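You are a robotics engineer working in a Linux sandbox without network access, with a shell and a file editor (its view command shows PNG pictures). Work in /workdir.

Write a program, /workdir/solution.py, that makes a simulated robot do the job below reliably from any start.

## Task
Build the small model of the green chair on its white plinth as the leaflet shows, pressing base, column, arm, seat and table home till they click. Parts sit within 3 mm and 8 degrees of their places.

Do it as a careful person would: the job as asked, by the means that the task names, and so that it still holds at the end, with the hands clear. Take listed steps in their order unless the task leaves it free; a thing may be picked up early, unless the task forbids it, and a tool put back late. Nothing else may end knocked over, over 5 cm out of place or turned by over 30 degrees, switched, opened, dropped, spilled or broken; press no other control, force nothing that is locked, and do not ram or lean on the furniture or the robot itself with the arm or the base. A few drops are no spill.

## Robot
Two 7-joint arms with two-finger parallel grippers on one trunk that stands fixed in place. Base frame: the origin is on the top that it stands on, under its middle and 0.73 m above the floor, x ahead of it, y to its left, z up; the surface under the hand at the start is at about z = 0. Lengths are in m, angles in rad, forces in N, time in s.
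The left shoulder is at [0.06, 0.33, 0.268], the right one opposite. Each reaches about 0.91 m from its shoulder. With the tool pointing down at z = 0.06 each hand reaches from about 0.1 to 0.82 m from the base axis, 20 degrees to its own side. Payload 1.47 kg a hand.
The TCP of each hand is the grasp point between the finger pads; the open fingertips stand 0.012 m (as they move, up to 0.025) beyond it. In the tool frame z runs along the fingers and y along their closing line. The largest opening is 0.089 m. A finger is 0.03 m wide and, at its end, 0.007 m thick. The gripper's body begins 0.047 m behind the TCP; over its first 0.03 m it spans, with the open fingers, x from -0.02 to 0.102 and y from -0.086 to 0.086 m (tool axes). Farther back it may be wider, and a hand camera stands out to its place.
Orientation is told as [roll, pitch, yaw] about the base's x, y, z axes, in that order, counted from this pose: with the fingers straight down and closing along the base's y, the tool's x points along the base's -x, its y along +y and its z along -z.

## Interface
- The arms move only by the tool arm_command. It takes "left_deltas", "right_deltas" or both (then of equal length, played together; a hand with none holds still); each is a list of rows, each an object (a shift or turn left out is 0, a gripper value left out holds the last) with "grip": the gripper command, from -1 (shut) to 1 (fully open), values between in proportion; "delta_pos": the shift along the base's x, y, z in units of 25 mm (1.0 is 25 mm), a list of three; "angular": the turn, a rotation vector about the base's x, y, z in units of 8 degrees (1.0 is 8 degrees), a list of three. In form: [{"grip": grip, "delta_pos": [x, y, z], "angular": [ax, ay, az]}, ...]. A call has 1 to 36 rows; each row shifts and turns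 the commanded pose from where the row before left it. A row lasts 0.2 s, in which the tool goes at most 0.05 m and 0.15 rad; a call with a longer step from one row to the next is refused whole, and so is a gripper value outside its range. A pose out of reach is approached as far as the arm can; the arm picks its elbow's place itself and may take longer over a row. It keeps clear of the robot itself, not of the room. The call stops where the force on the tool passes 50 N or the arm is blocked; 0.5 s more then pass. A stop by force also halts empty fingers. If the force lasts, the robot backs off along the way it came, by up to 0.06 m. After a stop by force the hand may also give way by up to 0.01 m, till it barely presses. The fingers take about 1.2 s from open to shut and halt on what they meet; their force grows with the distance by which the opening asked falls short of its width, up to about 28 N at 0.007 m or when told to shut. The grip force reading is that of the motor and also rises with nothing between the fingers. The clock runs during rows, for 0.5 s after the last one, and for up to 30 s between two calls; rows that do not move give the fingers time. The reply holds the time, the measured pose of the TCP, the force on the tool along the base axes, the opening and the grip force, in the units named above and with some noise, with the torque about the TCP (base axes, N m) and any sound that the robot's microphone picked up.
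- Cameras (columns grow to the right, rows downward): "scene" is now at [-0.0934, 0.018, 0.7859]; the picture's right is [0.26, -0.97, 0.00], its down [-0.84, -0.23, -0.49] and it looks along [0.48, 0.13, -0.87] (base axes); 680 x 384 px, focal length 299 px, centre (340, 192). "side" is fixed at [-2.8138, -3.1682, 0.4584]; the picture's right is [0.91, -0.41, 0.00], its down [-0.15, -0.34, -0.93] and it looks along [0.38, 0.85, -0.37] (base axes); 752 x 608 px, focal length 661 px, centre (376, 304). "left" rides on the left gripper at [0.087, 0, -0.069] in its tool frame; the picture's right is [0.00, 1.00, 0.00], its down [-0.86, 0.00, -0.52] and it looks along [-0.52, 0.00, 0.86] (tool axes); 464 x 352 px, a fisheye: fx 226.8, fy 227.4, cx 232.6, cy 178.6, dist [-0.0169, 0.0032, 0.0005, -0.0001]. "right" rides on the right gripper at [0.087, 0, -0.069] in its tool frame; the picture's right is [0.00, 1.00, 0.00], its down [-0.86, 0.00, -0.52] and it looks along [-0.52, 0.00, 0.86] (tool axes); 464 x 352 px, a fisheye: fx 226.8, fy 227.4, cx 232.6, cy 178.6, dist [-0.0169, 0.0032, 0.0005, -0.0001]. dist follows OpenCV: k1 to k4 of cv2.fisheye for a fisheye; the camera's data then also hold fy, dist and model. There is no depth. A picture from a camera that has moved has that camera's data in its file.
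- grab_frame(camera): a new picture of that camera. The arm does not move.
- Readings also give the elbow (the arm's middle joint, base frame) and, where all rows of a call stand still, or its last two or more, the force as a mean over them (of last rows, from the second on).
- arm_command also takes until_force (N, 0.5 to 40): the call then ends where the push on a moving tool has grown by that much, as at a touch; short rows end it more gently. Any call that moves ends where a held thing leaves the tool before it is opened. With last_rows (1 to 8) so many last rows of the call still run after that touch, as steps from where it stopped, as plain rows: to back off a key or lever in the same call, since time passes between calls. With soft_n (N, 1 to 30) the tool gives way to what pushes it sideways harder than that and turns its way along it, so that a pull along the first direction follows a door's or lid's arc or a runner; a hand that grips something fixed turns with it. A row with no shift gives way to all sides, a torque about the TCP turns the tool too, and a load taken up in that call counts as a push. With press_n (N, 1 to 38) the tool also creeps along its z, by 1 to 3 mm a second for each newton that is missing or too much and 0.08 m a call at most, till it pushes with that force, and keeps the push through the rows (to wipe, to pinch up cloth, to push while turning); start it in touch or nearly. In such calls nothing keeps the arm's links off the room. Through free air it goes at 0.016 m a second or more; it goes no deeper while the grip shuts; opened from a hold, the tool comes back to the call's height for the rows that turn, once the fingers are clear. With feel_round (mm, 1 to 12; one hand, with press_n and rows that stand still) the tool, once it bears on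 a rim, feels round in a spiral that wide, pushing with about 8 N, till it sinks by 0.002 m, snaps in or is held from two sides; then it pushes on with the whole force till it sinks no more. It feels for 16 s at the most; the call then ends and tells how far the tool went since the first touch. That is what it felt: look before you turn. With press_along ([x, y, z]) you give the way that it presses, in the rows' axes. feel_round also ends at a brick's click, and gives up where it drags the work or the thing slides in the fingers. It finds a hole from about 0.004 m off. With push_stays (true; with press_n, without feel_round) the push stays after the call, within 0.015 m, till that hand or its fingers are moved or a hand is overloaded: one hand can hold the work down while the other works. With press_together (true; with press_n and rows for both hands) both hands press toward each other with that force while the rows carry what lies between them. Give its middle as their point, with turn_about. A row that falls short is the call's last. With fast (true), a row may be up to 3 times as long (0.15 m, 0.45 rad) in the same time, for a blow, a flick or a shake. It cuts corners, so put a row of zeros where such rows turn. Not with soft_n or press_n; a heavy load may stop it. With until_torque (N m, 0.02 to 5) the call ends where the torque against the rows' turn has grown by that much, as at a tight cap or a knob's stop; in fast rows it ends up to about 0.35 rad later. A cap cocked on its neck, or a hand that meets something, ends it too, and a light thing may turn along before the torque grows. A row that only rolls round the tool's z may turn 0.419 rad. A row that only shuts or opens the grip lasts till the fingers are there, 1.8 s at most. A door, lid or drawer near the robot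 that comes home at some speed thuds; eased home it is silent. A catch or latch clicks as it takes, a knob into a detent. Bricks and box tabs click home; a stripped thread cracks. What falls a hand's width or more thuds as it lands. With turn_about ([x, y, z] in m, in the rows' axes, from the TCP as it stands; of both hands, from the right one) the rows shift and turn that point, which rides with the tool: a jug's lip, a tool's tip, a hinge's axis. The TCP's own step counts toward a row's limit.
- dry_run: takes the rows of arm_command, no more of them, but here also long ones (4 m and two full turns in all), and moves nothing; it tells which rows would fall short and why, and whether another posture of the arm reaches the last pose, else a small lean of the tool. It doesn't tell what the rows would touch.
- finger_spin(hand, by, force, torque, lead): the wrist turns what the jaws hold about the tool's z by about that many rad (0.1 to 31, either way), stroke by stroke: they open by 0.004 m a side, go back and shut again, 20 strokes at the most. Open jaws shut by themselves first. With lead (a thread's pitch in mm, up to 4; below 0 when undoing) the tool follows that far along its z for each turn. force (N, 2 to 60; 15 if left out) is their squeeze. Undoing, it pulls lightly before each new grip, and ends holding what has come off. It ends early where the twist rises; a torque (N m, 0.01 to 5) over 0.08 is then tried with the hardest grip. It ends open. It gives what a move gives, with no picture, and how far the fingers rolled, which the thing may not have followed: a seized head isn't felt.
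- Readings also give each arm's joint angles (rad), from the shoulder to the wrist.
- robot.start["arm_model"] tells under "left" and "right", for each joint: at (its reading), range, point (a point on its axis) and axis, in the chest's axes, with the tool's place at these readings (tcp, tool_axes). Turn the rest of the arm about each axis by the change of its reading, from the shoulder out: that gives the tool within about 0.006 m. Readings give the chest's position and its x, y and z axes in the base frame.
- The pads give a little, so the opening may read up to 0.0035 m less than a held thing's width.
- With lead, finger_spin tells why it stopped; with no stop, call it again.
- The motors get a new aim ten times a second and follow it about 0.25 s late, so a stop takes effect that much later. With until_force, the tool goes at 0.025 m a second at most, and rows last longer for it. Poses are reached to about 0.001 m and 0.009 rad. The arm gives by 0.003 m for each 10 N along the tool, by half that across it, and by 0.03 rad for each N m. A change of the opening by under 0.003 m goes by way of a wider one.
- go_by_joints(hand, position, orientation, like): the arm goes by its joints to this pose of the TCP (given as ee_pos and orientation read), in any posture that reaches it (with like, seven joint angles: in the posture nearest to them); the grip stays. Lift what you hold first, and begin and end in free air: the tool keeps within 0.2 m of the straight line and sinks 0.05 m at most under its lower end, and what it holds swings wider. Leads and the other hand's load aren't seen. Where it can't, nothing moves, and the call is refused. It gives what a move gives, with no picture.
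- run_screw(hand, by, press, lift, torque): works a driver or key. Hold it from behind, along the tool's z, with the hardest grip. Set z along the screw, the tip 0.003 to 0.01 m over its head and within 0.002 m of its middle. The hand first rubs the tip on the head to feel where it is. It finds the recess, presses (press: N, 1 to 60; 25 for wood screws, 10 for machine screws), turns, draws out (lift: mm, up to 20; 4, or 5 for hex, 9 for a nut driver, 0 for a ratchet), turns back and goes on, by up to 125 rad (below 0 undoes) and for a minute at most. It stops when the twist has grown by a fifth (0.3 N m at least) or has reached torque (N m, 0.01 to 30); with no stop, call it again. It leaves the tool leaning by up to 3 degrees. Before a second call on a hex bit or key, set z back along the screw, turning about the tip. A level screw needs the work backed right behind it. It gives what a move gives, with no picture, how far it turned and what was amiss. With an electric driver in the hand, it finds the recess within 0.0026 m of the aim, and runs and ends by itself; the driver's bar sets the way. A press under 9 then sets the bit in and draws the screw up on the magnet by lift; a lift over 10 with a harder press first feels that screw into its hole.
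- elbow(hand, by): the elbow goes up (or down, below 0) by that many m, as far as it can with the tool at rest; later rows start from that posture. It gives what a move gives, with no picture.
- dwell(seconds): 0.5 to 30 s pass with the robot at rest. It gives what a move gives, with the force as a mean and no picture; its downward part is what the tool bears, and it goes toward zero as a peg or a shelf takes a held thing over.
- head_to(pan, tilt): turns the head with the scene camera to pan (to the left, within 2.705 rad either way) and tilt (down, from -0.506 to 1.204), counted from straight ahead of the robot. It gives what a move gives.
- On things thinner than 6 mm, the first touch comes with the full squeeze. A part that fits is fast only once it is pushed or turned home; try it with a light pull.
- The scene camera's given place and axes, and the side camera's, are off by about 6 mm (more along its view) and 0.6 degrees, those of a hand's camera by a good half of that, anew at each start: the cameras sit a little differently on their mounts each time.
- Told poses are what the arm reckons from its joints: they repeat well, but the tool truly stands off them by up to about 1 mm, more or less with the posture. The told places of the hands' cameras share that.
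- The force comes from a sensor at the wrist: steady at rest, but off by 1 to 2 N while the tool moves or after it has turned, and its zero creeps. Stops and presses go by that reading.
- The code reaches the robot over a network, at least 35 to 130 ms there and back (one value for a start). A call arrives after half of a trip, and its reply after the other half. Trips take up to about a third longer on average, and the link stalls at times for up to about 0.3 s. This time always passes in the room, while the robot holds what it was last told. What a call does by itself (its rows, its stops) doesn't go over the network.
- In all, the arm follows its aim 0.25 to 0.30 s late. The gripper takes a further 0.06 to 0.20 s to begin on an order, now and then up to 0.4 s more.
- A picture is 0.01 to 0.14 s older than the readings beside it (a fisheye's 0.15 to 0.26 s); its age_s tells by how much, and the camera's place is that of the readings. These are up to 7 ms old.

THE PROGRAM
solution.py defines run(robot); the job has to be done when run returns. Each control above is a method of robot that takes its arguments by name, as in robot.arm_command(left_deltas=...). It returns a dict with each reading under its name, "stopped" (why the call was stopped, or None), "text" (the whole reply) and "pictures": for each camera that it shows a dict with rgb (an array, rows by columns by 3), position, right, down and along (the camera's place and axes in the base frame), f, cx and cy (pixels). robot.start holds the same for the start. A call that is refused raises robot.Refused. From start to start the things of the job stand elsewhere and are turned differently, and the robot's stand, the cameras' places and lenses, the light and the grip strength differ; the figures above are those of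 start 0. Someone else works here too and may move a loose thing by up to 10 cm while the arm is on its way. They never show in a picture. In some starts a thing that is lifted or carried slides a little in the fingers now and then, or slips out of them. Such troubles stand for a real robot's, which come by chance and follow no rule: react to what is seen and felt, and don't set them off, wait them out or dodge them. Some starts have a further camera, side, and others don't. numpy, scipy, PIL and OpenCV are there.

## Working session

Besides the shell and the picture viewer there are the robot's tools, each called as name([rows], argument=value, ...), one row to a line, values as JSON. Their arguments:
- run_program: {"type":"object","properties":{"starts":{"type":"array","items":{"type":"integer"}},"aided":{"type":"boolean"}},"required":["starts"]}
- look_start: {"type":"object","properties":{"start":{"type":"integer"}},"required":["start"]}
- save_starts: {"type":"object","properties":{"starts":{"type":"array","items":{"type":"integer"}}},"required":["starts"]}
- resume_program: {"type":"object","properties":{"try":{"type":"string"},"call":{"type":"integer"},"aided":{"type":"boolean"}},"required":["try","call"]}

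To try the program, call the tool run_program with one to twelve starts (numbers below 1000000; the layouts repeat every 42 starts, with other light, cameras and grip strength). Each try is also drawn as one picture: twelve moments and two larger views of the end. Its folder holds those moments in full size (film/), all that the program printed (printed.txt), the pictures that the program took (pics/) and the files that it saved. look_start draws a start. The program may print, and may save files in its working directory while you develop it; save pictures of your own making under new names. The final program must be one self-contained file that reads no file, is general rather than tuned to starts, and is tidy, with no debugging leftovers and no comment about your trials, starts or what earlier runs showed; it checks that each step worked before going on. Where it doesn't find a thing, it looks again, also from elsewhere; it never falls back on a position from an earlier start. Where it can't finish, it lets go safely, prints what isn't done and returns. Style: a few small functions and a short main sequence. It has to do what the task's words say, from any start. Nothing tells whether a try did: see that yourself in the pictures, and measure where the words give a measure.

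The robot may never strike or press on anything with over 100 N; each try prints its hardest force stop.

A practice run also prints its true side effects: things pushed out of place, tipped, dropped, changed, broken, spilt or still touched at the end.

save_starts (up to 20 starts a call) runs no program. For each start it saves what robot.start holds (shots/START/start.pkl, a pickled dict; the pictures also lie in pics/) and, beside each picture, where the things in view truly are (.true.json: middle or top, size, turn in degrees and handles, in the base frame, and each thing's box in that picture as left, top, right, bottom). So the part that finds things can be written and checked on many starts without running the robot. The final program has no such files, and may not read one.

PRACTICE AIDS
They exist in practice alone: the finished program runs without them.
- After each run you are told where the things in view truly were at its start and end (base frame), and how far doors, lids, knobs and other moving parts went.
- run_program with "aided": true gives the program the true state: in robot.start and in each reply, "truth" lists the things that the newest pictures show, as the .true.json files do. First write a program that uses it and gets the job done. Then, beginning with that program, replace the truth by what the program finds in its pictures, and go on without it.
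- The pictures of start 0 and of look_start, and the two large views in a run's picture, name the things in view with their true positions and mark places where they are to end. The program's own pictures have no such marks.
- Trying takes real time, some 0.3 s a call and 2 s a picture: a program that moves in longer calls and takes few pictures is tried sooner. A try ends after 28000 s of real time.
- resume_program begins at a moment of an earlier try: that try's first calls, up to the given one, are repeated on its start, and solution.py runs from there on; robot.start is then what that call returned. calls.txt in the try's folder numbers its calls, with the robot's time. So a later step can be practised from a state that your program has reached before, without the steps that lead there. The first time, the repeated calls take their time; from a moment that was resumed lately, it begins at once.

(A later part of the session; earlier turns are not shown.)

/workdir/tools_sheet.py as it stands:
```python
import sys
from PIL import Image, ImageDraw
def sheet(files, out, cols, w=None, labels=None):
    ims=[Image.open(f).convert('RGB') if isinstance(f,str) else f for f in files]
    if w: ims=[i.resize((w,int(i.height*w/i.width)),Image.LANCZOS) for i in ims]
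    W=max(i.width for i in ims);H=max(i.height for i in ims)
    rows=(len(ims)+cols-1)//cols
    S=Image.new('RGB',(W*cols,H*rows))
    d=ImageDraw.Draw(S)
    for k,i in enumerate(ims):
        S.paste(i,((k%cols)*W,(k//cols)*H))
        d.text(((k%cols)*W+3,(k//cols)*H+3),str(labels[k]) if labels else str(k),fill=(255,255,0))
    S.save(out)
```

```bash
cd /workdir; cat > truth.py <<'E'
import json,glob
def things(i):
    out={}
    for f in glob.glob(f'shots/{i}/pics/000_*.true.json'):
        for t in json.load(open(f))['things']:
            out[(t['name'],tuple(t['centre']) if 'centre' in t else None)]=t
    return list(out.values())
E
python3 -c "
from truth import *
import collections
names=collections.Counter()
for i in range(42):
    for t in things(i): names[t['name']]+=1
print(names)
for n in ['leaflet','castor strip','model parts board','model star base']:
    print(n)
    print(' | '.join(f\"{i}:{t['centre']} y{t['yaw']:.0f} t{t['tilt']}\" for i in list(range(46))+[51] for t in things(i) if t['name']==n))
"
```

```text
Counter({'model castor': 208, 'model tablet': 42, 'model bottle': 42, 'model star base': 42, 'model column': 42, 'model swing arm': 42, 'model seat': 42, 'model table': 42, 'model sign': 41, 'model parts board': 36, 'leaflet': 29, 'model table rest': 24, 'board marker': 20, 'castor strip': 12, 'lamp post': 8})
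leaflet
0:[0.635, 0.104, 0.133] y-90 t0 | 2:[0.635, 0.204, 0.133] y-90 t0 | 3:[0.635, 0.204, 0.133] y-90 t0 | 4:[0.635, 0.104, 0.133] y-90 t0 | 5:[0.635, 0.104, 0.133] y-90 t0 | 6:[0.635, 0.204, 0.133] y-90 t0 | 7:[0.633, 0.027, 0.133] y-90 t0 | 8:[0.635, 0.104, 0.133] y-90 t0 | 10:[0.635, 0.104, 0.133] y-90 t0 | 11:[0.635, 0.104, 0.133] y-90 t0 | 12:[0.635, 0.104, 0.133] y-90 t0 | 13:[0.635, 0.204, 0.133] y-90 t0 | 14:[0.634, 0.01, 0.133] y-90 t0 | 18:[0.635, 0.104, 0.133] y-90 t0 | 19:[0.635, 0.104, 0.133] y-90 t0 | 20:[0.635, 0.104, 0.133] y-90 t0 | 21:[0.635, 0.104, 0.133] y-90 t0 | 22:[0.635, 0.204, 0.133] y-90 t0 | 23:[0.635, 0.104, 0.133] y-90 t0 | 24:[0.634, 0.038, 0.133] y-90 t0 | 27:[0.635, 0.104, 0.133] y-90 t0 | 29:[0.635, 0.104, 0.133] y-90 t0 | 33:[0.635, 0.104, 0.133] y-90 t0 | 34:[0.635, 0.204, 0.133] y-90 t0 | 35:[0.635, 0.104, 0.133] y-90 t0 | 36:[0.635, 0.104, 0.133] y-90 t0 | 37:[0.635, 0.204, 0.133] y-90 t0 | 38:[0.635, 0.104, 0.133] y-90 t0 | 39:[0.635, 0.104, 0.133] y-90 t0 | 42:[0.635, 0.104, 0.133] y-90 t0 | 43:[0.635, 0.104, 0.133] y-90 t0 | 44:[0.635, 0.204, 0.133] y-90 t0 | 45:[0.635, 0.204, 0.133] y-90 t0
castor strip
0:[0.239, 0.104, 0.007] y-90 t0 | 4:[0.239, 0.104, 0.007] y-90 t0 | 8:[0.255, 0.106, 0.007] y-88 t0 | 18:[0.239, 0.104, 0.007] y-90 t0 | 19:[0.239, 0.104, 0.007] y-90 t0 | 20:[0.248, 0.112, 0.007] y-86 t0 | 23:[0.231, 0.112, 0.007] y-77 t0 | 27:[0.219, 0.114, 0.007] y-93 t0 | 34:[0.239, 0.204, 0.007] y-90 t0 | 35:[0.239, 0.104, 0.007] y-90 t0 | 36:[0.237, 0.11, 0.007] y-89 t0 | 39:[0.239, 0.104, 0.007] y-90 t0 | 42:[0.239, 0.104, 0.007] y-90 t0
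model parts board
0:[0.377, 0.372, 0.014] y-91 t0 | 1:[0.361, 0.349, 0.014] y-90 t0 | 2:[0.367, 0.463, 0.014] y-95 t0 | 3:[0.339, 0.435, 0.014] y-91 t0 | 4:[0.377, 0.336, 0.014] y-89 t0 | 5:[0.377, 0.332, 0.014] y-89 t0 | 6:[0.362, 0.445, 0.014] y-93 t0 | 8:[0.362, 0.349, 0.014] y-90 t0 | 10:[0.361, 0.349, 0.014] y-90 t0 | 11:[0.369, 0.359, 0.014] y-87 t0 | 12:[0.316, 0.364, 0.014] y-94 t0 | 14:[0.348, 0.339, 0.014] y-88 t0 | 15:[0.361, 0.349, 0.014] y-90 t0 | 16:[0.337, 0.354, 0.014] y-90 t0 | 18:[0.362, 0.349, 0.014] y-90 t0 | 19:[0.354, 0.356, 0.014] y-89 t0 | 20:[0.369, 0.375, 0.014] y-90 t0 | 21:[0.361, 0.349, 0.014] y-90 t0 | 22:[0.328, 0.448, 0.014] y-88 t0 | 23:[0.361, 0.349, 0.014] y-90 t0 | 24:[0.365, 0.356, 0.014] y-87 t0 | 25:[0.337, 0.399, 0.014] y-87 t0 | 26:[0.361, 0.349, 0.014] y-90 t0 | 27:[0.377, 0.369, 0.014] y-90 t0 | 28:[0.361, 0.349, 0.014] y-90 t0 | 29:[0.362, 0.349, 0.014] y-90 t0 | 30:[0.361, 0.549, 0.014] y-90 t0 | 33:[0.335, 0.369, 0.014] y-85 t0 | 34:[0.295, 0.444, 0.014] y-93 t0 | 35:[0.366, 0.365, 0.014] y-93 t0 | 36:[0.366, 0.374, 0.014] y-92 t0 | 37:[0.362, 0.449, 0.014] y-90 t0 | 38:[0.28, 0.371, 0.014] y-94 t0 | 39:[0.296, 0.356, 0.014] y-82 t0 | 40:[0.364, 0.333, 0.014] y-92 t0 | 41:[0.357, 0.565, 0.014] y-88 t0 | 42:[0.377, 0.372, 0.014] y-91 t0 | 43:[0.361, 0.349, 0.014] y-90 t0 | 44:[0.367, 0.463, 0.014] y-95 t0 | 45:[0.339, 0.435, 0.014] y-91 t0
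model star base
0:[0.439, -0.164, 0.022] y-93 t0 | 1:[0.442, -0.131, 0.022] y-90 t0 | 2:[0.471, -0.108, 0.022] y-178 t0 | 3:[0.439, -0.017, 0.022] y-94 t0 | 4:[0.442, -0.131, 0.022] y-90 t0 | 5:[0.436, -0.139, 0.022] y-86 t0 | 6:[0.408, -0.057, 0.022] y-73 t0 | 7:[0.439, -0.178, 0.022] y-88 t0 | 8:[0.439, -0.114, 0.022] y-88 t0 | 9:[0.424, 0.224, 0.022] y-172 t0 | 10:[0.43, -0.126, 0.022] y-93 t0 | 11:[0.435, -0.188, 0.022] y-178 t0 | 12:[0.442, -0.131, 0.022] y-90 t0 | 13:[0.435, -0.05, 0.022] y-96 t0 | 14:[0.439, -0.111, 0.022] y-92 t0 | 15:[0.462, -0.175, 0.022] y-86 t0 | 16:[0.434, -0.137, 0.022] y-88 t0 | 17:[0.442, -0.131, 0.022] y-90 t0 | 18:[0.442, -0.131, 0.022] y-90 t0 | 19:[0.443, -0.158, 0.022] y-88 t0 | 20:[0.442, -0.131, 0.022] y-90 t0 | 21:[0.442, -0.131, 0.022] y-90 t0 | 22:[0.439, -0.07, 0.022] y-90 t0 | 23:[0.417, -0.156, 0.022] y-93 t0 | 24:[0.433, -0.149, 0.022] y-92 t0 | 25:[0.442, -0.081, 0.022] y-90 t0 | 26:[0.431, -0.131, 0.022] y-90 t0 | 27:[0.396, -0.114, 0.022] y-92 t0 | 28:[0.435, -0.113, 0.022] y-87 t0 | 29:[0.438, -0.15, 0.022] y-89 t0 | 30:[0.442, 0.069, 0.022] y-90 t0 | 31:[0.442, 0.069, 0.022] y-90 t0 | 32:[0.439, -0.153, 0.022] y-91 t0 | 33:[0.442, -0.131, 0.022] y-90 t0 | 34:[0.442, -0.031, 0.022] y-90 t0 | 35:[0.435, -0.167, 0.022] y-91 t0 | 36:[0.578, -0.232, 0.022] y-167 t0 | 37:[0.442, -0.031, 0.022] y-90 t0 | 38:[0.439, -0.147, 0.022] y-89 t0 | 39:[0.437, -0.118, 0.022] y-84 t0 | 40:[0.442, -0.131, 0.022] y-90 t0 | 41:[0.434, 0.059, 0.022] y-87 t0 | 42:[0.439, -0.164, 0.022] y-93 t0 | 43:[0.442, -0.131, 0.022] y-90 t0 | 44:[0.471, -0.108, 0.022] y-178 t0 | 45:[0.439, -0.017, 0.022] y-94 t0 | 51:[0.424, 0.224, 0.022] y-172 t0
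```

```bash
cd /workdir; python3 -c "
from truth import *
def f(t): 
    c=t['centre']; return '%d,%d,%d y%d t%d'%(c[0]*1000,c[1]*1000,c[2]*1000,t['yaw'],t['tilt'])
for n in ['model column','model swing arm','model seat','model table','model tablet','model sign','model bottle','model table rest']:
    print(n)
    print(' | '.join(f'{i}:{f(t)}' for i in range(42) for t in things(i) if t['name']==n))
for n in ['model table rest','board marker','lamp post']:
    print([t for i in range(42) for t in things(i) if t['name']==n][:2])
"
```

```text
model column
0:340,443,51 y-91 t0 | 1:324,419,51 y-90 t0 | 2:336,536,51 y-95 t0 | 3:303,506,51 y-91 t0 | 4:338,406,51 y-89 t0 | 5:338,401,51 y-89 t0 | 6:329,517,51 y-93 t0 | 7:306,420,51 y-92 t0 | 8:324,419,51 y-90 t0 | 9:326,800,51 y-90 t0 | 10:324,419,51 y-90 t0 | 11:328,428,51 y-87 t0 | 12:284,436,51 y-94 t0 | 13:324,519,51 y-90 t0 | 14:308,408,51 y-88 t0 | 15:324,419,51 y-90 t0 | 16:299,424,51 y-90 t0 | 17:305,414,51 y-93 t0 | 18:322,419,52 y-90 t4 | 19:316,426,51 y-89 t0 | 20:332,445,51 y-90 t0 | 21:324,419,51 y-90 t0 | 22:288,517,51 y-88 t0 | 23:324,419,51 y-90 t0 | 24:324,424,51 y-87 t0 | 25:296,467,51 y-87 t0 | 26:324,419,51 y-90 t0 | 27:340,439,51 y-90 t0 | 28:324,419,51 y-90 t0 | 29:324,419,51 y-90 t0 | 30:324,619,51 y-90 t0 | 31:329,626,51 y-86 t0 | 32:287,423,51 y-82 t0 | 33:292,436,51 y-85 t0 | 34:261,516,51 y-93 t0 | 35:332,437,51 y-93 t0 | 36:332,445,51 y-92 t0 | 37:324,519,51 y-90 t0 | 38:248,444,51 y-94 t0 | 39:250,421,51 y-82 t0 | 40:328,404,51 y-92 t0 | 41:317,634,51 y-88 t0
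model swing arm
0:128,104,43 y-117 t2 | 1:168,414,9 y-103 t87 | 2:281,430,56 y-95 t1 | 3:162,444,43 y62 t2 | 4:229,409,55 y124 t1 | 5:125,16,43 y20 t2 | 6:235,480,55 y156 t1 | 7:223,400,55 y-36 t3 | 8:119,122,43 y84 t2 | 9:122,724,43 y44 t2 | 10:315,226,26 y31 t76 | 11:134,86,43 y-3 t2 | 12:211,384,15 y4 t96 | 13:157,131,43 y-44 t2 | 14:267,295,56 y-88 t1 | 15:455,428,55 y-35 t2 | 16:193,363,55 y-164 t1 | 17:187,416,54 y88 t0 | 18:401,274,55 y-117 t1 | 19:204,245,17 y-131 t88 | 20:141,8,43 y-6 t2 | 21:245,387,55 y-110 t2 | 22:194,444,15 y11 t92 | 23:231,322,15 y15 t91 | 24:179,339,15 y169 t88 | 25:404,478,55 y-33 t2 | 26:244,272,55 y159 t1 | 27:247,76,16 y-40 t92 | 28:188,229,15 y-40 t87 | 29:198,228,14 y-164 t91 | 30:92,461,43 y-89 t2 | 31:93,477,43 y-178 t2 | 32:232,279,55 y90 t2 | 33:127,172,43 y-133 t2 | 34:229,367,55 y103 t2 | 35:328,358,55 y106 t2 | 36:188,427,15 y-72 t90 | 37:411,520,55 y-108 t2 | 38:111,200,43 y53 t2 | 39:187,398,55 y-164 t2 | 40:278,329,55 y74 t2 | 41:267,510,55 y120 t2
model seat
0:445,361,77 y-91 t0 | 1:429,247,68 y168 t21 | 2:422,342,69 y165 t49 | 3:352,391,70 y99 t21 | 4:398,248,70 y104 t17 | 5:445,324,77 y-89 t0 | 6:404,368,72 y96 t22 | 7:409,337,77 y-92 t0 | 8:460,402,70 y-172 t16 | 9:532,792,60 y92 t6 | 10:429,294,73 y21 t10 | 11:437,352,77 y-87 t0 | 12:372,241,70 y-172 t57 | 13:416,348,68 y-170 t23 | 14:416,332,77 y-88 t0 | 15:366,140,75 y-142 t28 | 16:379,266,70 y86 t17 | 17:273,260,71 y78 t22 | 18:448,408,70 y89 t15 | 19:400,242,69 y174 t53 | 20:447,300,72 y-119 t32 | 21:410,217,75 y159 t31 | 22:414,386,70 y-135 t21 | 23:459,63,74 y18 t17 | 24:451,144,75 y174 t15 | 25:345,138,75 y-165 t7 | 26:408,239,65 y91 t6 | 27:445,359,77 y-90 t0 | 28:384,236,67 y-90 t8 | 29:429,339,77 y-90 t0 | 30:447,429,70 y-158 t6 | 31:410,484,70 y100 t18 | 32:408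,246,70 y-173 t66 | 33:392,322,73 y179 t36 | 34:475,479,60 y-83 t30 | 35:465,419,71 y-5 t6 | 36:414,304,71 y-101 t15 | 37:438,328,66 y-110 t4 | 38:347,356,77 y-94 t0 | 39:401,309,72 y-118 t31 | 40:428,394,70 y-4 t17 | 41:521,635,61 y-85 t38
model table
0:272,-216,27 y-90 t0 | 1:272,-215,27 y-90 t0 | 2:133,-106,19 y-8 t11 | 3:272,-115,27 y-90 t0 | 4:228,-196,22 y-10 t13 | 5:317,43,22 y-170 t8 | 6:142,-159,18 y-3 t10 | 7:272,-215,27 y-90 t0 | 8:272,-216,27 y-90 t0 | 9:167,171,20 y-91 t11 | 10:264,-214,27 y-89 t0 | 11:272,-216,27 y-90 t0 | 12:272,-215,27 y-90 t0 | 13:158,-143,19 y-62 t7 | 14:207,-205,17 y-174 t14 | 15:279,-203,27 y-87 t0 | 16:272,-216,27 y-90 t0 | 17:272,-215,27 y-90 t0 | 18:268,-203,27 y-94 t0 | 19:272,-216,27 y-90 t0 | 20:272,-216,27 y-90 t0 | 21:272,-215,27 y-90 t0 | 22:272,-115,27 y-90 t0 | 23:240,-211,27 y-93 t0 | 24:270,-197,27 y-89 t0 | 25:272,-166,27 y-90 t0 | 26:272,-216,27 y-90 t0 | 27:233,-250,27 y-89 t0 | 28:272,-215,27 y-90 t0 | 29:272,-216,27 y-90 t0 | 30:272,-15,27 y-90 t0 | 31:207,1,17 y179 t15 | 32:272,-215,27 y-90 t0 | 33:210,-237,22 y-92 t14 | 34:199,-140,17 y-16 t9 | 35:254,-209,27 y-90 t0 | 36:208,-218,19 y-95 t11 | 37:180,-114,10 y-43 t1 | 38:272,-215,27 y-90 t0 | 39:248,-206,22 y-15 t14 | 40:275,-211,27 y-176 t0 | 41:272,-15,27 y-90 t0
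model tablet
0:276,-86,30 y-90 t0 | 1:276,-85,30 y-90 t0 | 2:209,10,30 y-92 t0 | 3:276,14,30 y-90 t0 | 4:286,-79,30 y-89 t0 | 5:276,-86,30 y-90 t0 | 6:227,-7,30 y-90 t0 | 7:276,-86,30 y-90 t0 | 8:276,-86,30 y-90 t0 | 9:233,304,30 y-90 t0 | 10:266,-84,30 y-89 t0 | 11:276,-86,30 y-90 t0 | 12:276,-86,30 y-90 t0 | 13:248,13,30 y-90 t0 | 14:276,-86,30 y-90 t0 | 15:276,-74,30 y-87 t0 | 16:276,-86,30 y-90 t0 | 17:276,-86,30 y-90 t0 | 18:281,-74,30 y-94 t0 | 19:276,-86,30 y-90 t0 | 20:276,-86,30 y-90 t0 | 21:276,-86,30 y-90 t0 | 22:276,14,30 y-90 t0 | 23:252,-82,30 y-93 t0 | 24:272,-68,30 y-89 t0 | 25:276,-36,30 y-90 t0 | 26:276,-86,30 y-90 t0 | 27:236,-120,30 y-89 t0 | 28:276,-86,30 y-90 t0 | 29:276,-86,30 y-90 t0 | 30:276,114,30 y-90 t0 | 31:276,114,30 y-90 t0 | 32:276,-86,30 y-90 t0 | 33:257,-74,30 y-88 t0 | 34:287,24,30 y-90 t0 | 35:259,-80,30 y-90 t0 | 36:276,-86,30 y-90 t0 | 37:286,27,30 y-90 t0 | 38:276,-86,30 y-90 t0 | 39:276,-86,30 y-90 t0 | 40:262,-84,30 y-86 t0 | 41:276,114,30 y-90 t0
model sign
0:228,-86,27 y-90 t0 | 1:228,-85,27 y-90 t0 | 2:161,11,27 y-92 t0 | 3:228,14,27 y-90 t0 | 4:238,-80,27 y-89 t0 | 5:228,-86,27 y-90 t0 | 6:179,-7,27 y-90 t0 | 7:228,-86,27 y-90 t0 | 8:228,-86,27 y-90 t0 | 9:185,304,27 y-90 t0 | 11:228,-86,27 y-90 t0 | 12:228,-86,27 y-90 t0 | 13:200,13,27 y-90 t0 | 14:228,-86,27 y-90 t0 | 15:228,-76,27 y-87 t0 | 16:228,-86,27 y-90 t0 | 17:228,-86,27 y-90 t0 | 18:233,-71,27 y-94 t0 | 19:228,-86,27 y-90 t0 | 20:228,-86,27 y-90 t0 | 21:228,-86,27 y-90 t0 | 22:228,14,27 y-90 t0 | 23:204,-79,27 y-93 t0 | 24:224,-69,27 y-89 t0 | 25:228,-36,27 y-90 t0 | 26:228,-86,27 y-90 t0 | 27:188,-121,27 y-89 t0 | 28:228,-86,27 y-90 t0 | 29:228,-86,27 y-90 t0 | 30:228,114,27 y-90 t0 | 31:228,114,27 y-90 t0 | 32:228,-86,27 y-90 t0 | 33:209,-75,27 y-88 t0 | 34:239,24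,27 y-90 t0 | 35:211,-79,27 y-90 t0 | 36:228,-86,27 y-90 t0 | 37:238,27,27 y-90 t0 | 38:228,-86,27 y-90 t0 | 39:228,-86,27 y-90 t0 | 40:214,-87,27 y-86 t0 | 41:228,114,27 y-90 t0
model bottle
0:224,179,35 y-9 t0 | 1:180,30,23 y-175 t0 | 2:153,262,23 y62 t0 | 3:206,150,23 y164 t0 | 4:160,152,23 y-21 t0 | 5:181,-115,23 y129 t0 | 6:135,177,23 y-52 t0 | 7:192,-106,23 y-14 t0 | 8:189,80,9 y179 t90 | 9:284,374,23 y-166 t0 | 10:161,41,23 y117 t0 | 11:158,-164,23 y-1 t0 | 12:297,-17,23 y140 t0 | 13:144,227,23 y141 t0 | 14:272,-32,23 y5 t0 | 15:178,-148,23 y-17 t0 | 16:275,-26,23 y105 t0 | 17:157,-150,23 y91 t0 | 18:182,191,23 y-86 t0 | 19:138,177,23 y-125 t0 | 20:425,-24,23 y-147 t0 | 21:158,-176,23 y171 t0 | 22:179,68,23 y80 t0 | 23:141,-90,23 y156 t0 | 24:166,-147,23 y96 t0 | 25:319,32,17 y169 t67 | 26:356,-19,23 y-93 t0 | 27:253,143,23 y-57 t0 | 28:184,-30,23 y6 t0 | 29:145,6,23 y-30 t0 | 30:358,178,23 y168 t0 | 31:427,175,23 y-104 t0 | 32:174,-205,23 y-55 t0 | 33:204,23,23 y-178 t0 | 34:154,251,23 y171 t0 | 35:167,145,23 y168 t0 | 36:295,-20,9 y61 t90 | 37:291,85,23 y-122 t0 | 38:358,-50,9 y-17 t90 | 39:130,148,23 y98 t0 | 40:178,155,23 y164 t0 | 41:406,-70,23 y85 t0
model table rest
1:274,-168,14 y-90 t0 | 3:274,-68,14 y-90 t0 | 5:274,-168,14 y-90 t0 | 6:225,-90,14 y-90 t0 | 7:274,-168,14 y-90 t0 | 10:265,-167,14 y-89 t0 | 11:274,-169,14 y-90 t0 | 12:274,-168,14 y-90 t0 | 13:246,-69,14 y-90 t0 | 14:274,-169,14 y-90 t0 | 16:274,-169,14 y-90 t0 | 21:274,-168,14 y-90 t0 | 22:274,-68,14 y-90 t0 | 24:271,-150,14 y-89 t0 | 25:274,-119,14 y-90 t0 | 26:274,-169,14 y-90 t0 | 28:274,-168,14 y-90 t0 | 29:274,-169,14 y-90 t0 | 31:274,32,14 y-90 t0 | 32:274,-168,14 y-90 t0 | 33:257,-156,14 y-88 t0 | 37:284,-55,14 y-90 t0 | 38:274,-168,14 y-90 t0 | 40:266,-166,14 y-86 t0
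[{'name': 'model table rest', 'centre': [0.274, -0.168, 0.014], 'size': [0.255, 0.124, 0.028], 'yaw': -90.0, 'tilt': 0, 'foot_top_z': [0.0, 0.028], 'box': [-10, 3, 73, 99]}, {'name': 'model table rest', 'centre': [0.274, -0.068, 0.014], 'size': [0.255, 0.124, 0.028], 'yaw': -90.0, 'tilt': 0, 'foot_top_z': [0.0, 0.028], 'box': [-16, 31, 46, 117]}]
[{'name': 'board marker', 'centre': [0.342, -0.339, 0.071], 'size': [0.014, 0.014, 0.118], 'yaw': -90.0, 'tilt': 0, 'foot_top_z': [0.012, 0.13]}, {'name': 'board marker', 'centre': [0.342, -0.239, 0.071], 'size': [0.014, 0.014, 0.118], 'yaw': -90.0, 'tilt': 0, 'foot_top_z': [0.012, 0.13], 'box': [-17, 115, -6, 127]}]
[{'name': 'lamp post', 'centre': [0.434, -0.001, 0.097], 'size': [0.012, 0.012, 0.17], 'yaw': -90.0, 'tilt': 0, 'foot_top_z': [0.012, 0.182], 'box': [-5, 228, 34, 283]}, {'name': 'lamp post', 'centre': [0.434, -0.401, 0.097], 'size': [0.012, 0.012, 0.17], 'yaw': -90.0, 'tilt': 0, 'foot_top_z': [0.012, 0.182]}]
```

```bash
cd /workdir; python3 -c "
from truth import *
def f(t): 
    c=t['centre']; return '%d,%d,%d t%d'%(c[0]*1000,c[1]*1000,c[2]*1000,t['tilt'])
for i in range(42):
    print(i,' | '.join(f(t) for t in things(i) if t['name']=='model castor'))
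"
```

```text
0 177,325,11 t0 | 279,225,11 t0 | 163,-56,11 t0 | 239,105,24 t4 | 157,253,11 t0
1 182,-105,11 t0 | 202,96,11 t0 | 184,317,11 t0 | 150,72,11 t0 | 287,150,11 t0
2 182,116,11 t0 | 152,335,11 t0 | 292,324,11 t0 | 234,299,25 t16 | 188,413,11 t0
3 205,299,11 t0 | 162,233,11 t0 | 221,84,11 t0 | 153,170,11 t0 | 287,223,11 t0
4 148,40,11 t0 | 189,-8,11 t0 | 177,82,11 t0 | 163,317,11 t0 | 197,215,11 t0
5 150,-79,11 t0 | 195,235,11 t0 | 187,333,11 t0 | 154,214,11 t0 | 164,-150,11 t0
6 186,329,11 t0 | 196,247,11 t0 | 187,369,11 t0 | 168,130,11 t0
7 195,176,11 t0 | 149,136,11 t0 | 276,126,11 t0 | 225,27,25 t18 | 365,-21,11 t0
8 239,148,25 t22 | 279,1,23 t0 | 196,-20,11 t0 | 397,225,11 t0 | 172,-115,11 t0
9 152,619,11 t0 | 194,574,11 t0 | 158,484,11 t0 | 195,626,11 t0 | 259,457,24 t14
10 186,87,11 t0 | 173,253,11 t0 | 145,95,11 t0 | 194,159,8 t90
11 275,189,11 t0 | 161,235,11 t0 | 165,-3,11 t0 | 379,225,11 t0 | 429,-51,11 t0
12 175,103,11 t0 | 181,-124,11 t0 | 286,106,11 t0 | 283,28,11 t0 | 186,-18,11 t0
13 226,324,11 t0 | 169,385,11 t0 | 166,298,11 t0 | 360,76,11 t0 | 278,124,8 t90
14 257,160,23 t0 | 184,57,11 t0 | 160,268,11 t0 | 153,196,11 t0 | 139,-3,11 t0
15 228,26,25 t16 | 239,114,26 t0 | 177,33,11 t0 | 154,-114,11 t0 | 191,78,11 t0
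16 229,28,23 t0 | 132,-102,11 t0 | 287,221,11 t0 | 279,12,11 t0 | 168,165,11 t0
17 164,-103,11 t0 | 476,-17,11 t0 | 178,-200,11 t0 | 151,17,11 t0 | 157,82,11 t0
18 191,372,11 t0 | 175,-2,11 t0 | 135,74,11 t0 | 173,338,11 t0 | 150,-40,11 t0
19 174,252,11 t0 | 154,3,11 t0 | 204,114,11 t0 | 174,127,11 t0 | 178,-78,11 t0
20 272,224,11 t0 | 200,150,11 t0 | 371,-25,11 t0 | 195,353,11 t0 | 151,137,11 t0
21 201,107,11 t0 | 286,12,8 t90 | 147,-4,11 t0 | 141,188,11 t0 | 227,72,24 t13
22 165,244,11 t0 | 148,146,11 t0 | 284,169,11 t0 | 130,19,11 t0 | 168,-97,11 t0
23 195,254,11 t0 | 298,469,11 t0 | 256,155,11 t0 | 177,201,11 t0 | 141,110,11 t0
24 304,225,11 t0 | 181,269,11 t0 | 189,70,11 t0 | 174,198,11 t0 | 137,-57,11 t0
25 184,-75,11 t0 | 201,264,11 t0 | 240,209,26 t0 | 366,31,11 t0 | 191,201,11 t0
26 226,132,23 t0 | 176,50,8 t90 | 136,59,11 t0 | 150,-136,11 t0 | 144,128,11 t0
27 132,-43,11 t0 | 288,188,11 t0 | 413,228,11 t0 | 171,346,11 t0 | 151,174,11 t0
28 284,111,11 t0 | 201,97,11 t0 | 161,86,11 t0 | 137,5,11 t0 | 279,19,11 t0
29 136,-94,11 t0 | 277,477,11 t0 | 173,-32,11 t0 | 203,30,11 t0 | 143,179,11 t0
30 195,212,8 t90 | 135,256,11 t0 | 137,123,11 t0 | 214,319,11 t0 | 200,409,11 t0
31 173,131,11 t0 | 158,374,11 t0 | 185,189,11 t0 | 165,255,11 t0 | 223,385,26 t0
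32 270,152,8 t90 | 174,100,11 t0 | 137,56,11 t0 | 284,8,11 t0 | 184,-4,8 t90
33 395,224,11 t0 | 166,-2,11 t0 | 369,-17,11 t0 | 283,100,11 t0 | 286,202,8 t90
34 200,171,11 t0 | 194,106,11 t0 | 149,108,11 t0 | 189,31,11 t0 | 253,145,23 t0
35 178,213,11 t0 | 285,110,11 t0 | 161,-77,11 t0 | 221,176,23 t0 | 181,259,11 t0
36 180,246,11 t0 | 224,230,11 t0 | 267,181,11 t0 | 274,33,8 t90 | 158,112,11 t0
37 139,116,11 t0 | 158,196,11 t0 | 136,5,11 t0 | 170,355,11 t0 | 209,237,23 t0
38 188,-24,11 t0 | 204,133,11 t0 | 153,-155,11 t0 | 153,-39,11 t0 | 337,225,11 t0
39 258,3,23 t0 | 197,116,8 t129 | 138,-106,11 t0 | 280,117,11 t0 | 158,-70,11 t0
40 434,-16,11 t0 | 278,186,23 t0 | 165,-142,11 t0 | 238,179,23 t0 | 191,75,8 t129
41 225,261,24 t14 | 280,352,11 t0 | 205,345,24 t12 | 169,501,11 t0 | 185,168,11 t0
```

```bash
cd /workdir; cat > lib0.py <<'E'
import numpy as np, time
from scipy.spatial.transform import Rotation as Rot
R0=np.diag([-1.,1.,-1.])
def rpy(r,p,y): return Rot.from_euler('xyz',[r,p,y]).as_matrix()@R0
class Bot:
    def __init__(s,robot): s.r=robot; s.last=robot.start
    def pos(s,h): return np.array(s.last[h+'_ee_pos'])
    def rot(s,h): return rpy(*s.last[h+'_orientation'])
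    def rows(s,h,p,R=None,grip=None,step=0.04,turn=0.13):
        d=np.array(p)-s.pos(h)
        w=np.zeros(3) if R is None else Rot.from_matrix(R@s.rot(h).T).as_rotvec()
        n=max(1,int(np.ceil(max(np.linalg.norm(d)/step,np.linalg.norm(w)/turn))))
        row={'delta_pos':list(map(float,d/n/0.025)),'angular':list(map(float,w/n/np.radians(8)))}
        if grip is not None: row['grip']=grip
        return [dict(row) for _ in range(n)]
    def move(s,h,p,R=None,grip=None,step=0.04,turn=0.13,**kw):
        rows=s.rows(h,p,R,grip,step,turn)
        while rows:
            s.last=s.r.arm_command(**{h+'_deltas':rows[:36]},**kw); rows=rows[36:]
            if s.last['stopped']: print('stopped',s.last['stopped']); break
        return s.last
    def pic(s,h):
        return s.r.grab_frame(camera=h)
E
cat lib0.py > solution.py; cat >> solution.py <<'E'
def run(robot):
    b=Bot(robot)
    up=np.array([np.cos(1.1),0,np.sin(1.1)]); n=np.array([-up[2],0,up[0]])
    R=rpy(0,-0.45,0)
    first=True
    for h,ys in (('right',[-0.05,0.05]),('left',[0.26,0.155])):
        for y in ys:
            for v in (0.21,0.13,0.055):
                c=np.array([0.54,y,0])+up*v
                cam=c-0.15*(R@np.array([-0.52,0,0.86]))
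                p=cam-R@np.array([0.087,0,-0.069])
                t=time.time()
                r=b.move(h,p,R)
                if first: print(r['text'], r.keys(), r['pictures'].keys())
                print(h,p.round(4),b.pos(h),r[h+'_orientation'],r['clock'],time.time()-t)
                t=time.time()
                r=b.pic(h)
                if first: print(r['text'], r.keys(), r['pictures'].keys(),time.time()-t)
                first=False
        b.move(h,[0.35,-0.25 if h=='right' else 0.3,0.3],R0)
E
```

```text
(no output)
```

run_program(starts=[0], aided=true)

```text
start 0: the program ran to its end; ended at 22 s after 26 calls; force stops 0; side effects: none; picture: runs/005_start0/film.png
truly, at the start (base frame, m): model castor middle [0.177, 0.325, 0.011], turned -102.0 degrees; model castor middle [0.279, 0.225, 0.011], turned 33.0 degrees; model castor middle [0.163, -0.056, 0.011], turned -21.0 degrees; model castor middle [0.239, 0.105, 0.024], turned 111.0 degrees; model castor middle [0.157, 0.253, 0.011], turned -165.0 degrees; model tablet middle [0.276, -0.086, 0.03], turned -90.0 degrees; model bottle middle [0.224, 0.179, 0.035], turned -9.0 degrees; model sign middle [0.228, -0.086, 0.027], turned -90.0 degrees; model star base middle [0.439, -0.164, 0.022], turned -93.0 degrees; model column middle [0.34, 0.443, 0.051], turned -91.0 degrees; model swing arm middle [0.128, 0.104, 0.043], turned -117.0 degrees; model seat middle [0.445, 0.361, 0.077], turned -91.0 degrees; model table middle [0.272, -0.216, 0.027], turned -90.0 degrees; leaflet middle [0.635, 0.104, 0.133], turned -90.0 degrees; model parts board middle [0.377, 0.372, 0.014], turned -91.0 degrees; castor strip middle [0.239, 0.104, 0.007], turned -90.0 degrees
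truly, at the end (base frame, m): model castor middle [0.279, 0.225, 0.011], turned 33.0 degrees; model castor middle [0.163, -0.056, 0.011], turned -21.0 degrees; model castor middle [0.239, 0.105, 0.024], turned 111.0 degrees; model castor middle [0.157, 0.253, 0.011], turned -165.0 degrees; model tablet middle [0.276, -0.086, 0.03], turned -90.0 degrees; model bottle middle [0.224, 0.179, 0.035], turned -9.0 degrees; model sign middle [0.228, -0.086, 0.027], turned -90.0 degrees; model star base middle [0.439, -0.164, 0.022], turned -93.0 degrees; model column middle [0.34, 0.443, 0.051], turned -91.0 degrees; model swing arm middle [0.128, 0.104, 0.043], turned -117.0 degrees; model seat middle [0.445, 0.361, 0.077], turned -91.0 degrees; model table middle [0.272, -0.216, 0.027], turned -90.0 degrees; board marker middle [0.342, -0.339, 0.071], turned -90.0 degrees; lamp post middle [0.434, -0.401, 0.097], turned -90.0 degrees; board marker middle [0.342, -0.399, 0.071], turned -90.0 degrees; small bottle middle [0.254, -0.376, 0.083], turned -90.0 degrees
.3229]
left_orientation: [0.0, 0.0, 0.0]
left_contact_force: [0.0, 0.2, 0.3]
left_torque: [-0.04, 0.0, 0.0]
left_grip_width: 0.0889
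left_grasp_force: 0.1
left_joint angles: [-0.881, -0.67, 0.499, 2.271, 0.302, 1.482, 2.635]
left_elbow: [-0.013, 0.202, 0.5259]
right_ee_pos: [0.6176, -0.0493, 0.2451]
right_orientation: [0.002, -0.445, -0.002]
right_contact_force: [-0.1, 0.0, 0.0]
right_torque: [0.0, -0.04, 0.0]
right_grip_width: 0.0889
right_grasp_force: 0.1
right_joint angles: [0.445, 0.253, 0.084, 1.815, -0.365, 0.716, -2.386]
right_elbow: [0.1702, -0.273, 0.5389]
right joints allow a turn about the tool's z of: [6.283, -0.698]
chest position: [0.0001, -0.0001, 0.2679]
chest axes: [[1.0, 0.0, 0.0], [0.0, 1.0, 0.0], [0.0, 0.0, 1.0]]
head pan, tilt: [0.264, 1.056] dict_keys(['stopped', 'text', 'clock', 'left_ee_pos', 'left_orientation', 'left_contact_force', 'left_torque', 'left_grip_width', 'left_grasp_force', 'left_joint angles', 'left_elbow', 'right_ee_pos', 'right_orientation', 'right_contact_force', 'right_torque', 'right_grip_width', 'right_grasp_force', 'right_joint angles', 'right_elbow', "right joints allow a turn about the tool's z of", 'chest position', 'chest axes', 'head pan, tilt', 'truth', 'pictures']) dict_keys([])
right [ 0.6173 -0.05    0.2451] [ 0.6176 -0.0493  0.2451] [0.002, -0.445, -0.002] 1.6 0.8575611114501953
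taken dict_keys(['stopped', 'text', 'taken', 'truth', 'pictures']) dict_keys(['right']) 0.6855616569519043
right [ 0.581  -0.05    0.1738] [ 0.5807 -0.0505  0.1734] [0.0, -0.456, 0.0] 2.9 0.6111874580383301
right [ 0.547 -0.05   0.107] [ 0.5462 -0.0494  0.1072] [-0.002, -0.45, 0.0] 4.1 0.611849308013916
right [0.6173 0.05   0.2451] [0.6181 0.0494 0.245 ] [-0.001, -0.445, 0.0] 5.7 0.9324824810028076
right [0.581  0.05   0.1738] [0.5808 0.0493 0.1741] [0.0, -0.455, 0.002] 7.0 0.8214774131774902
right [0.547 0.05  0.107] [0.5471 0.0504 0.1072] [0.0, -0.453, 0.0] 8.0 0.6617650985717773
left [0.6173 0.26   0.2451] [0.6167 0.2595 0.2446] [0.0, -0.447, 0.0] 13.2 1.4831016063690186
left [0.581  0.26   0.1738] [0.5808 0.2606 0.1743] [0.0, -0.452, 0.0] 14.6 0.7436151504516602
left [0.547 0.26  0.107] [0.5478 0.2602 0.1075] [0.0, -0.452, 0.002] 15.6 0.6167182922363281
left [0.6173 0.155  0.2451] [0.6168 0.1551 0.2449] [0.002, -0.45, 0.0] 17.4 1.0911192893981934
left [0.581  0.155  0.1738] [0.5811 0.1548 0.1736] [0.0, -0.452, 0.0] 18.4 0.5299715995788574
left [0.547 0.155 0.107] [0.5474 0.1558 0.1071] [-0.002, -0.45, 0.0] 19.5 0.5673828125
```

```bash
cd /workdir; ls runs/005_start0 runs/005_start0/pics runs/005_start0/film; head -5 runs/005_start0/calls.txt; python3 -c "
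from tools_sheet import *
import glob
fs=sorted(glob.glob('runs/005_start0/pics/*.png'))
print(fs)
"
```

```text
runs/005_start0:
calls.txt
film
film.png
pics
printed.txt
solution.py

runs/005_start0/film:
00_0s.png
01_0s.png
02_6s.png
03_6s.png
04_6s.png
05_11s.png
06_11s.png
07_17s.png
08_17s.png
09_17s.png
10_22s.png
11_22s.png

runs/005_start0/pics:
000_left.json
000_left.png
000_right.json
000_right.png
000_scene.json
000_scene.png
000_side.json
000_side.png
002_right.json
002_right.png
004_right.json
004_right.png
006_right.json
006_right.png
009_right.json
009_right.png
011_right.json
011_right.png
013_right.json
013_right.png
017_left.json
017_left.png
019_left.json
019_left.png
021_left.json
021_left.png
024_left.json
024_left.png
026_left.json
026_left.png
028_left.json
028_left.png
1 1.6 s arm_command
2 1.7 s grab_frame
3 2.9 s arm_command
4 3.0 s grab_frame
5 4.1 s arm_command
['runs/005_start0/pics/000_left.png', 'runs/005_start0/pics/000_right.png', 'runs/005_start0/pics/000_scene.png', 'runs/005_start0/pics/000_side.png', 'runs/005_start0/pics/002_right.png', 'runs/005_start0/pics/004_right.png', 'runs/005_start0/pics/006_right.png', 'runs/005_start0/pics/009_right.png', 'runs/005_start0/pics/011_right.png', 'runs/005_start0/pics/013_right.png', 'runs/005_start0/pics/017_left.png', 'runs/005_start0/pics/019_left.png', 'runs/005_start0/pics/021_left.png', 'runs/005_start0/pics/024_left.png', 'runs/005_start0/pics/026_left.png', 'runs/005_start0/pics/028_left.png']
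```

View /workdir/runs/005_start0/film.png

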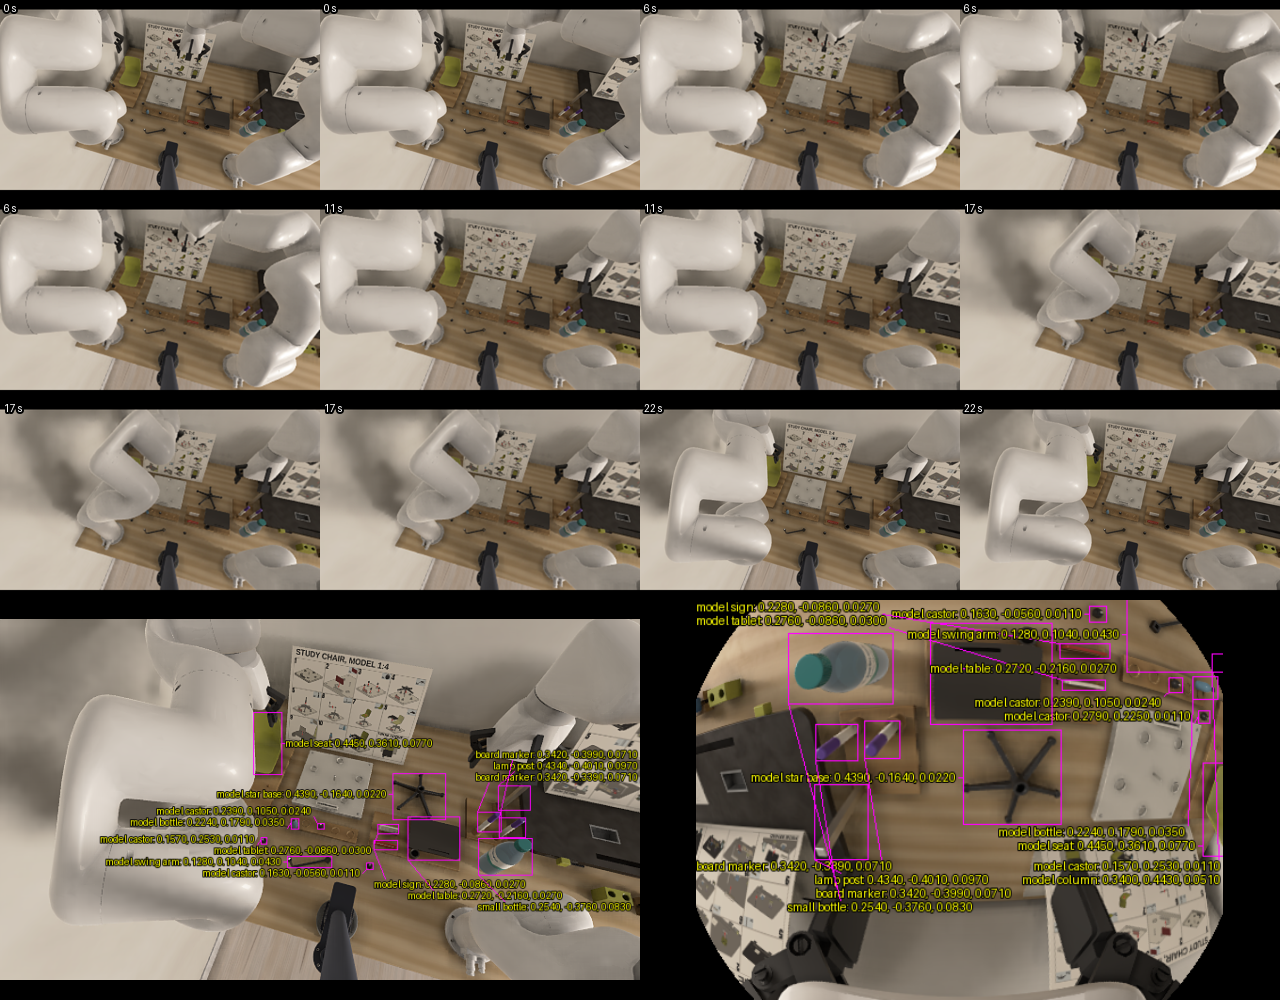

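```bash
cd /workdir; python3 -c "
from tools_sheet import *
d='runs/005_start0/pics/'
order=['017_left','024_left','009_right','002_right','019_left','026_left','011_right','004_right','021_left','028_left','013_right','006_right']
ims=[Image.open(d+o+'.png').rotate(180) for o in order]
sheet(ims,'tmp/s.png',4)
"
```

```text
(no output)
```

View /workdir/tmp/s.png

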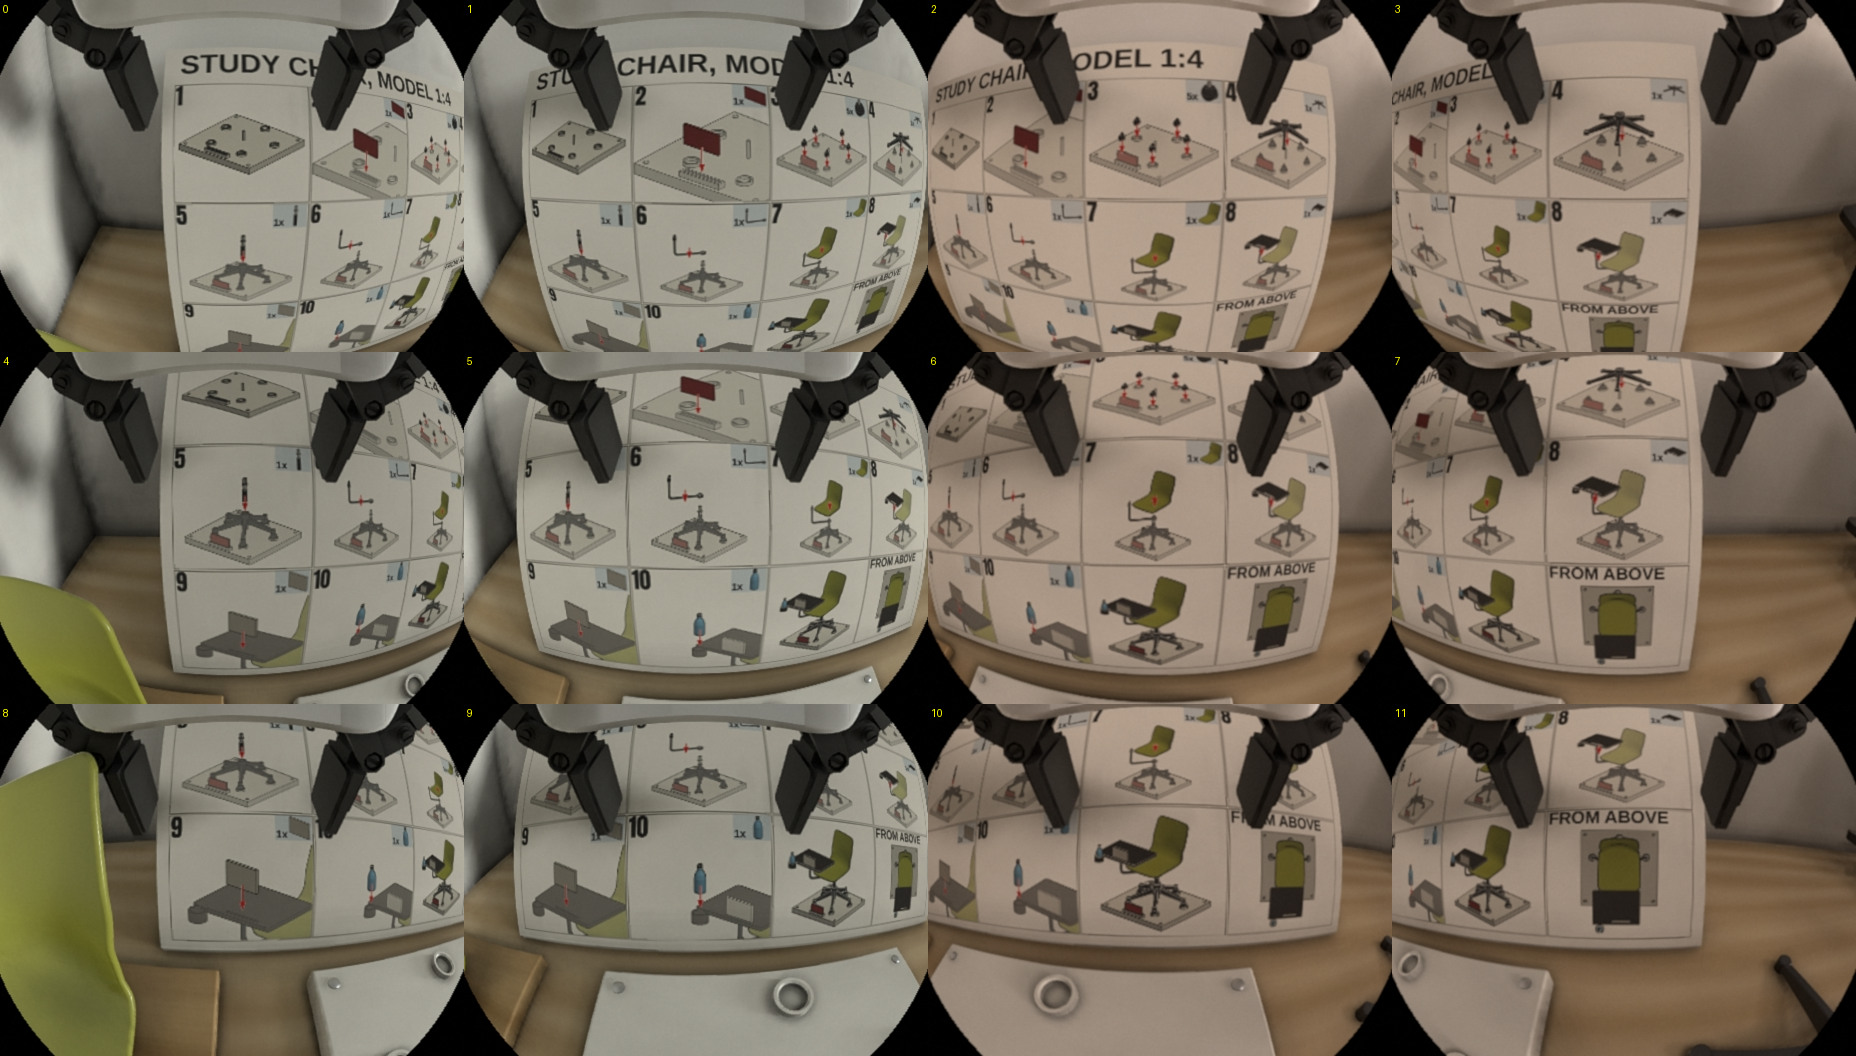

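```bash
cd /workdir; python3 -c "
from tools_sheet import *
from PIL import ImageOps
d='runs/005_start0/pics/'
order=['017_left','024_left','009_right','002_right','019_left','026_left','011_right','004_right','021_left','028_left','013_right','006_right']
ys=[80]*4+[95]*4+[112]*4
ims=[ImageOps.autocontrast(Image.open(d+o+'.png').convert('RGB').rotate(180).crop((165 if 'left' in o else 152,y,315 if 'left' in o else 302,y+128))).resize((480,410),Image.BICUBIC) for o,y in zip(order,ys)]
sheet(ims,'tmp/s.png',4)
"
```

```text
(no output)
```

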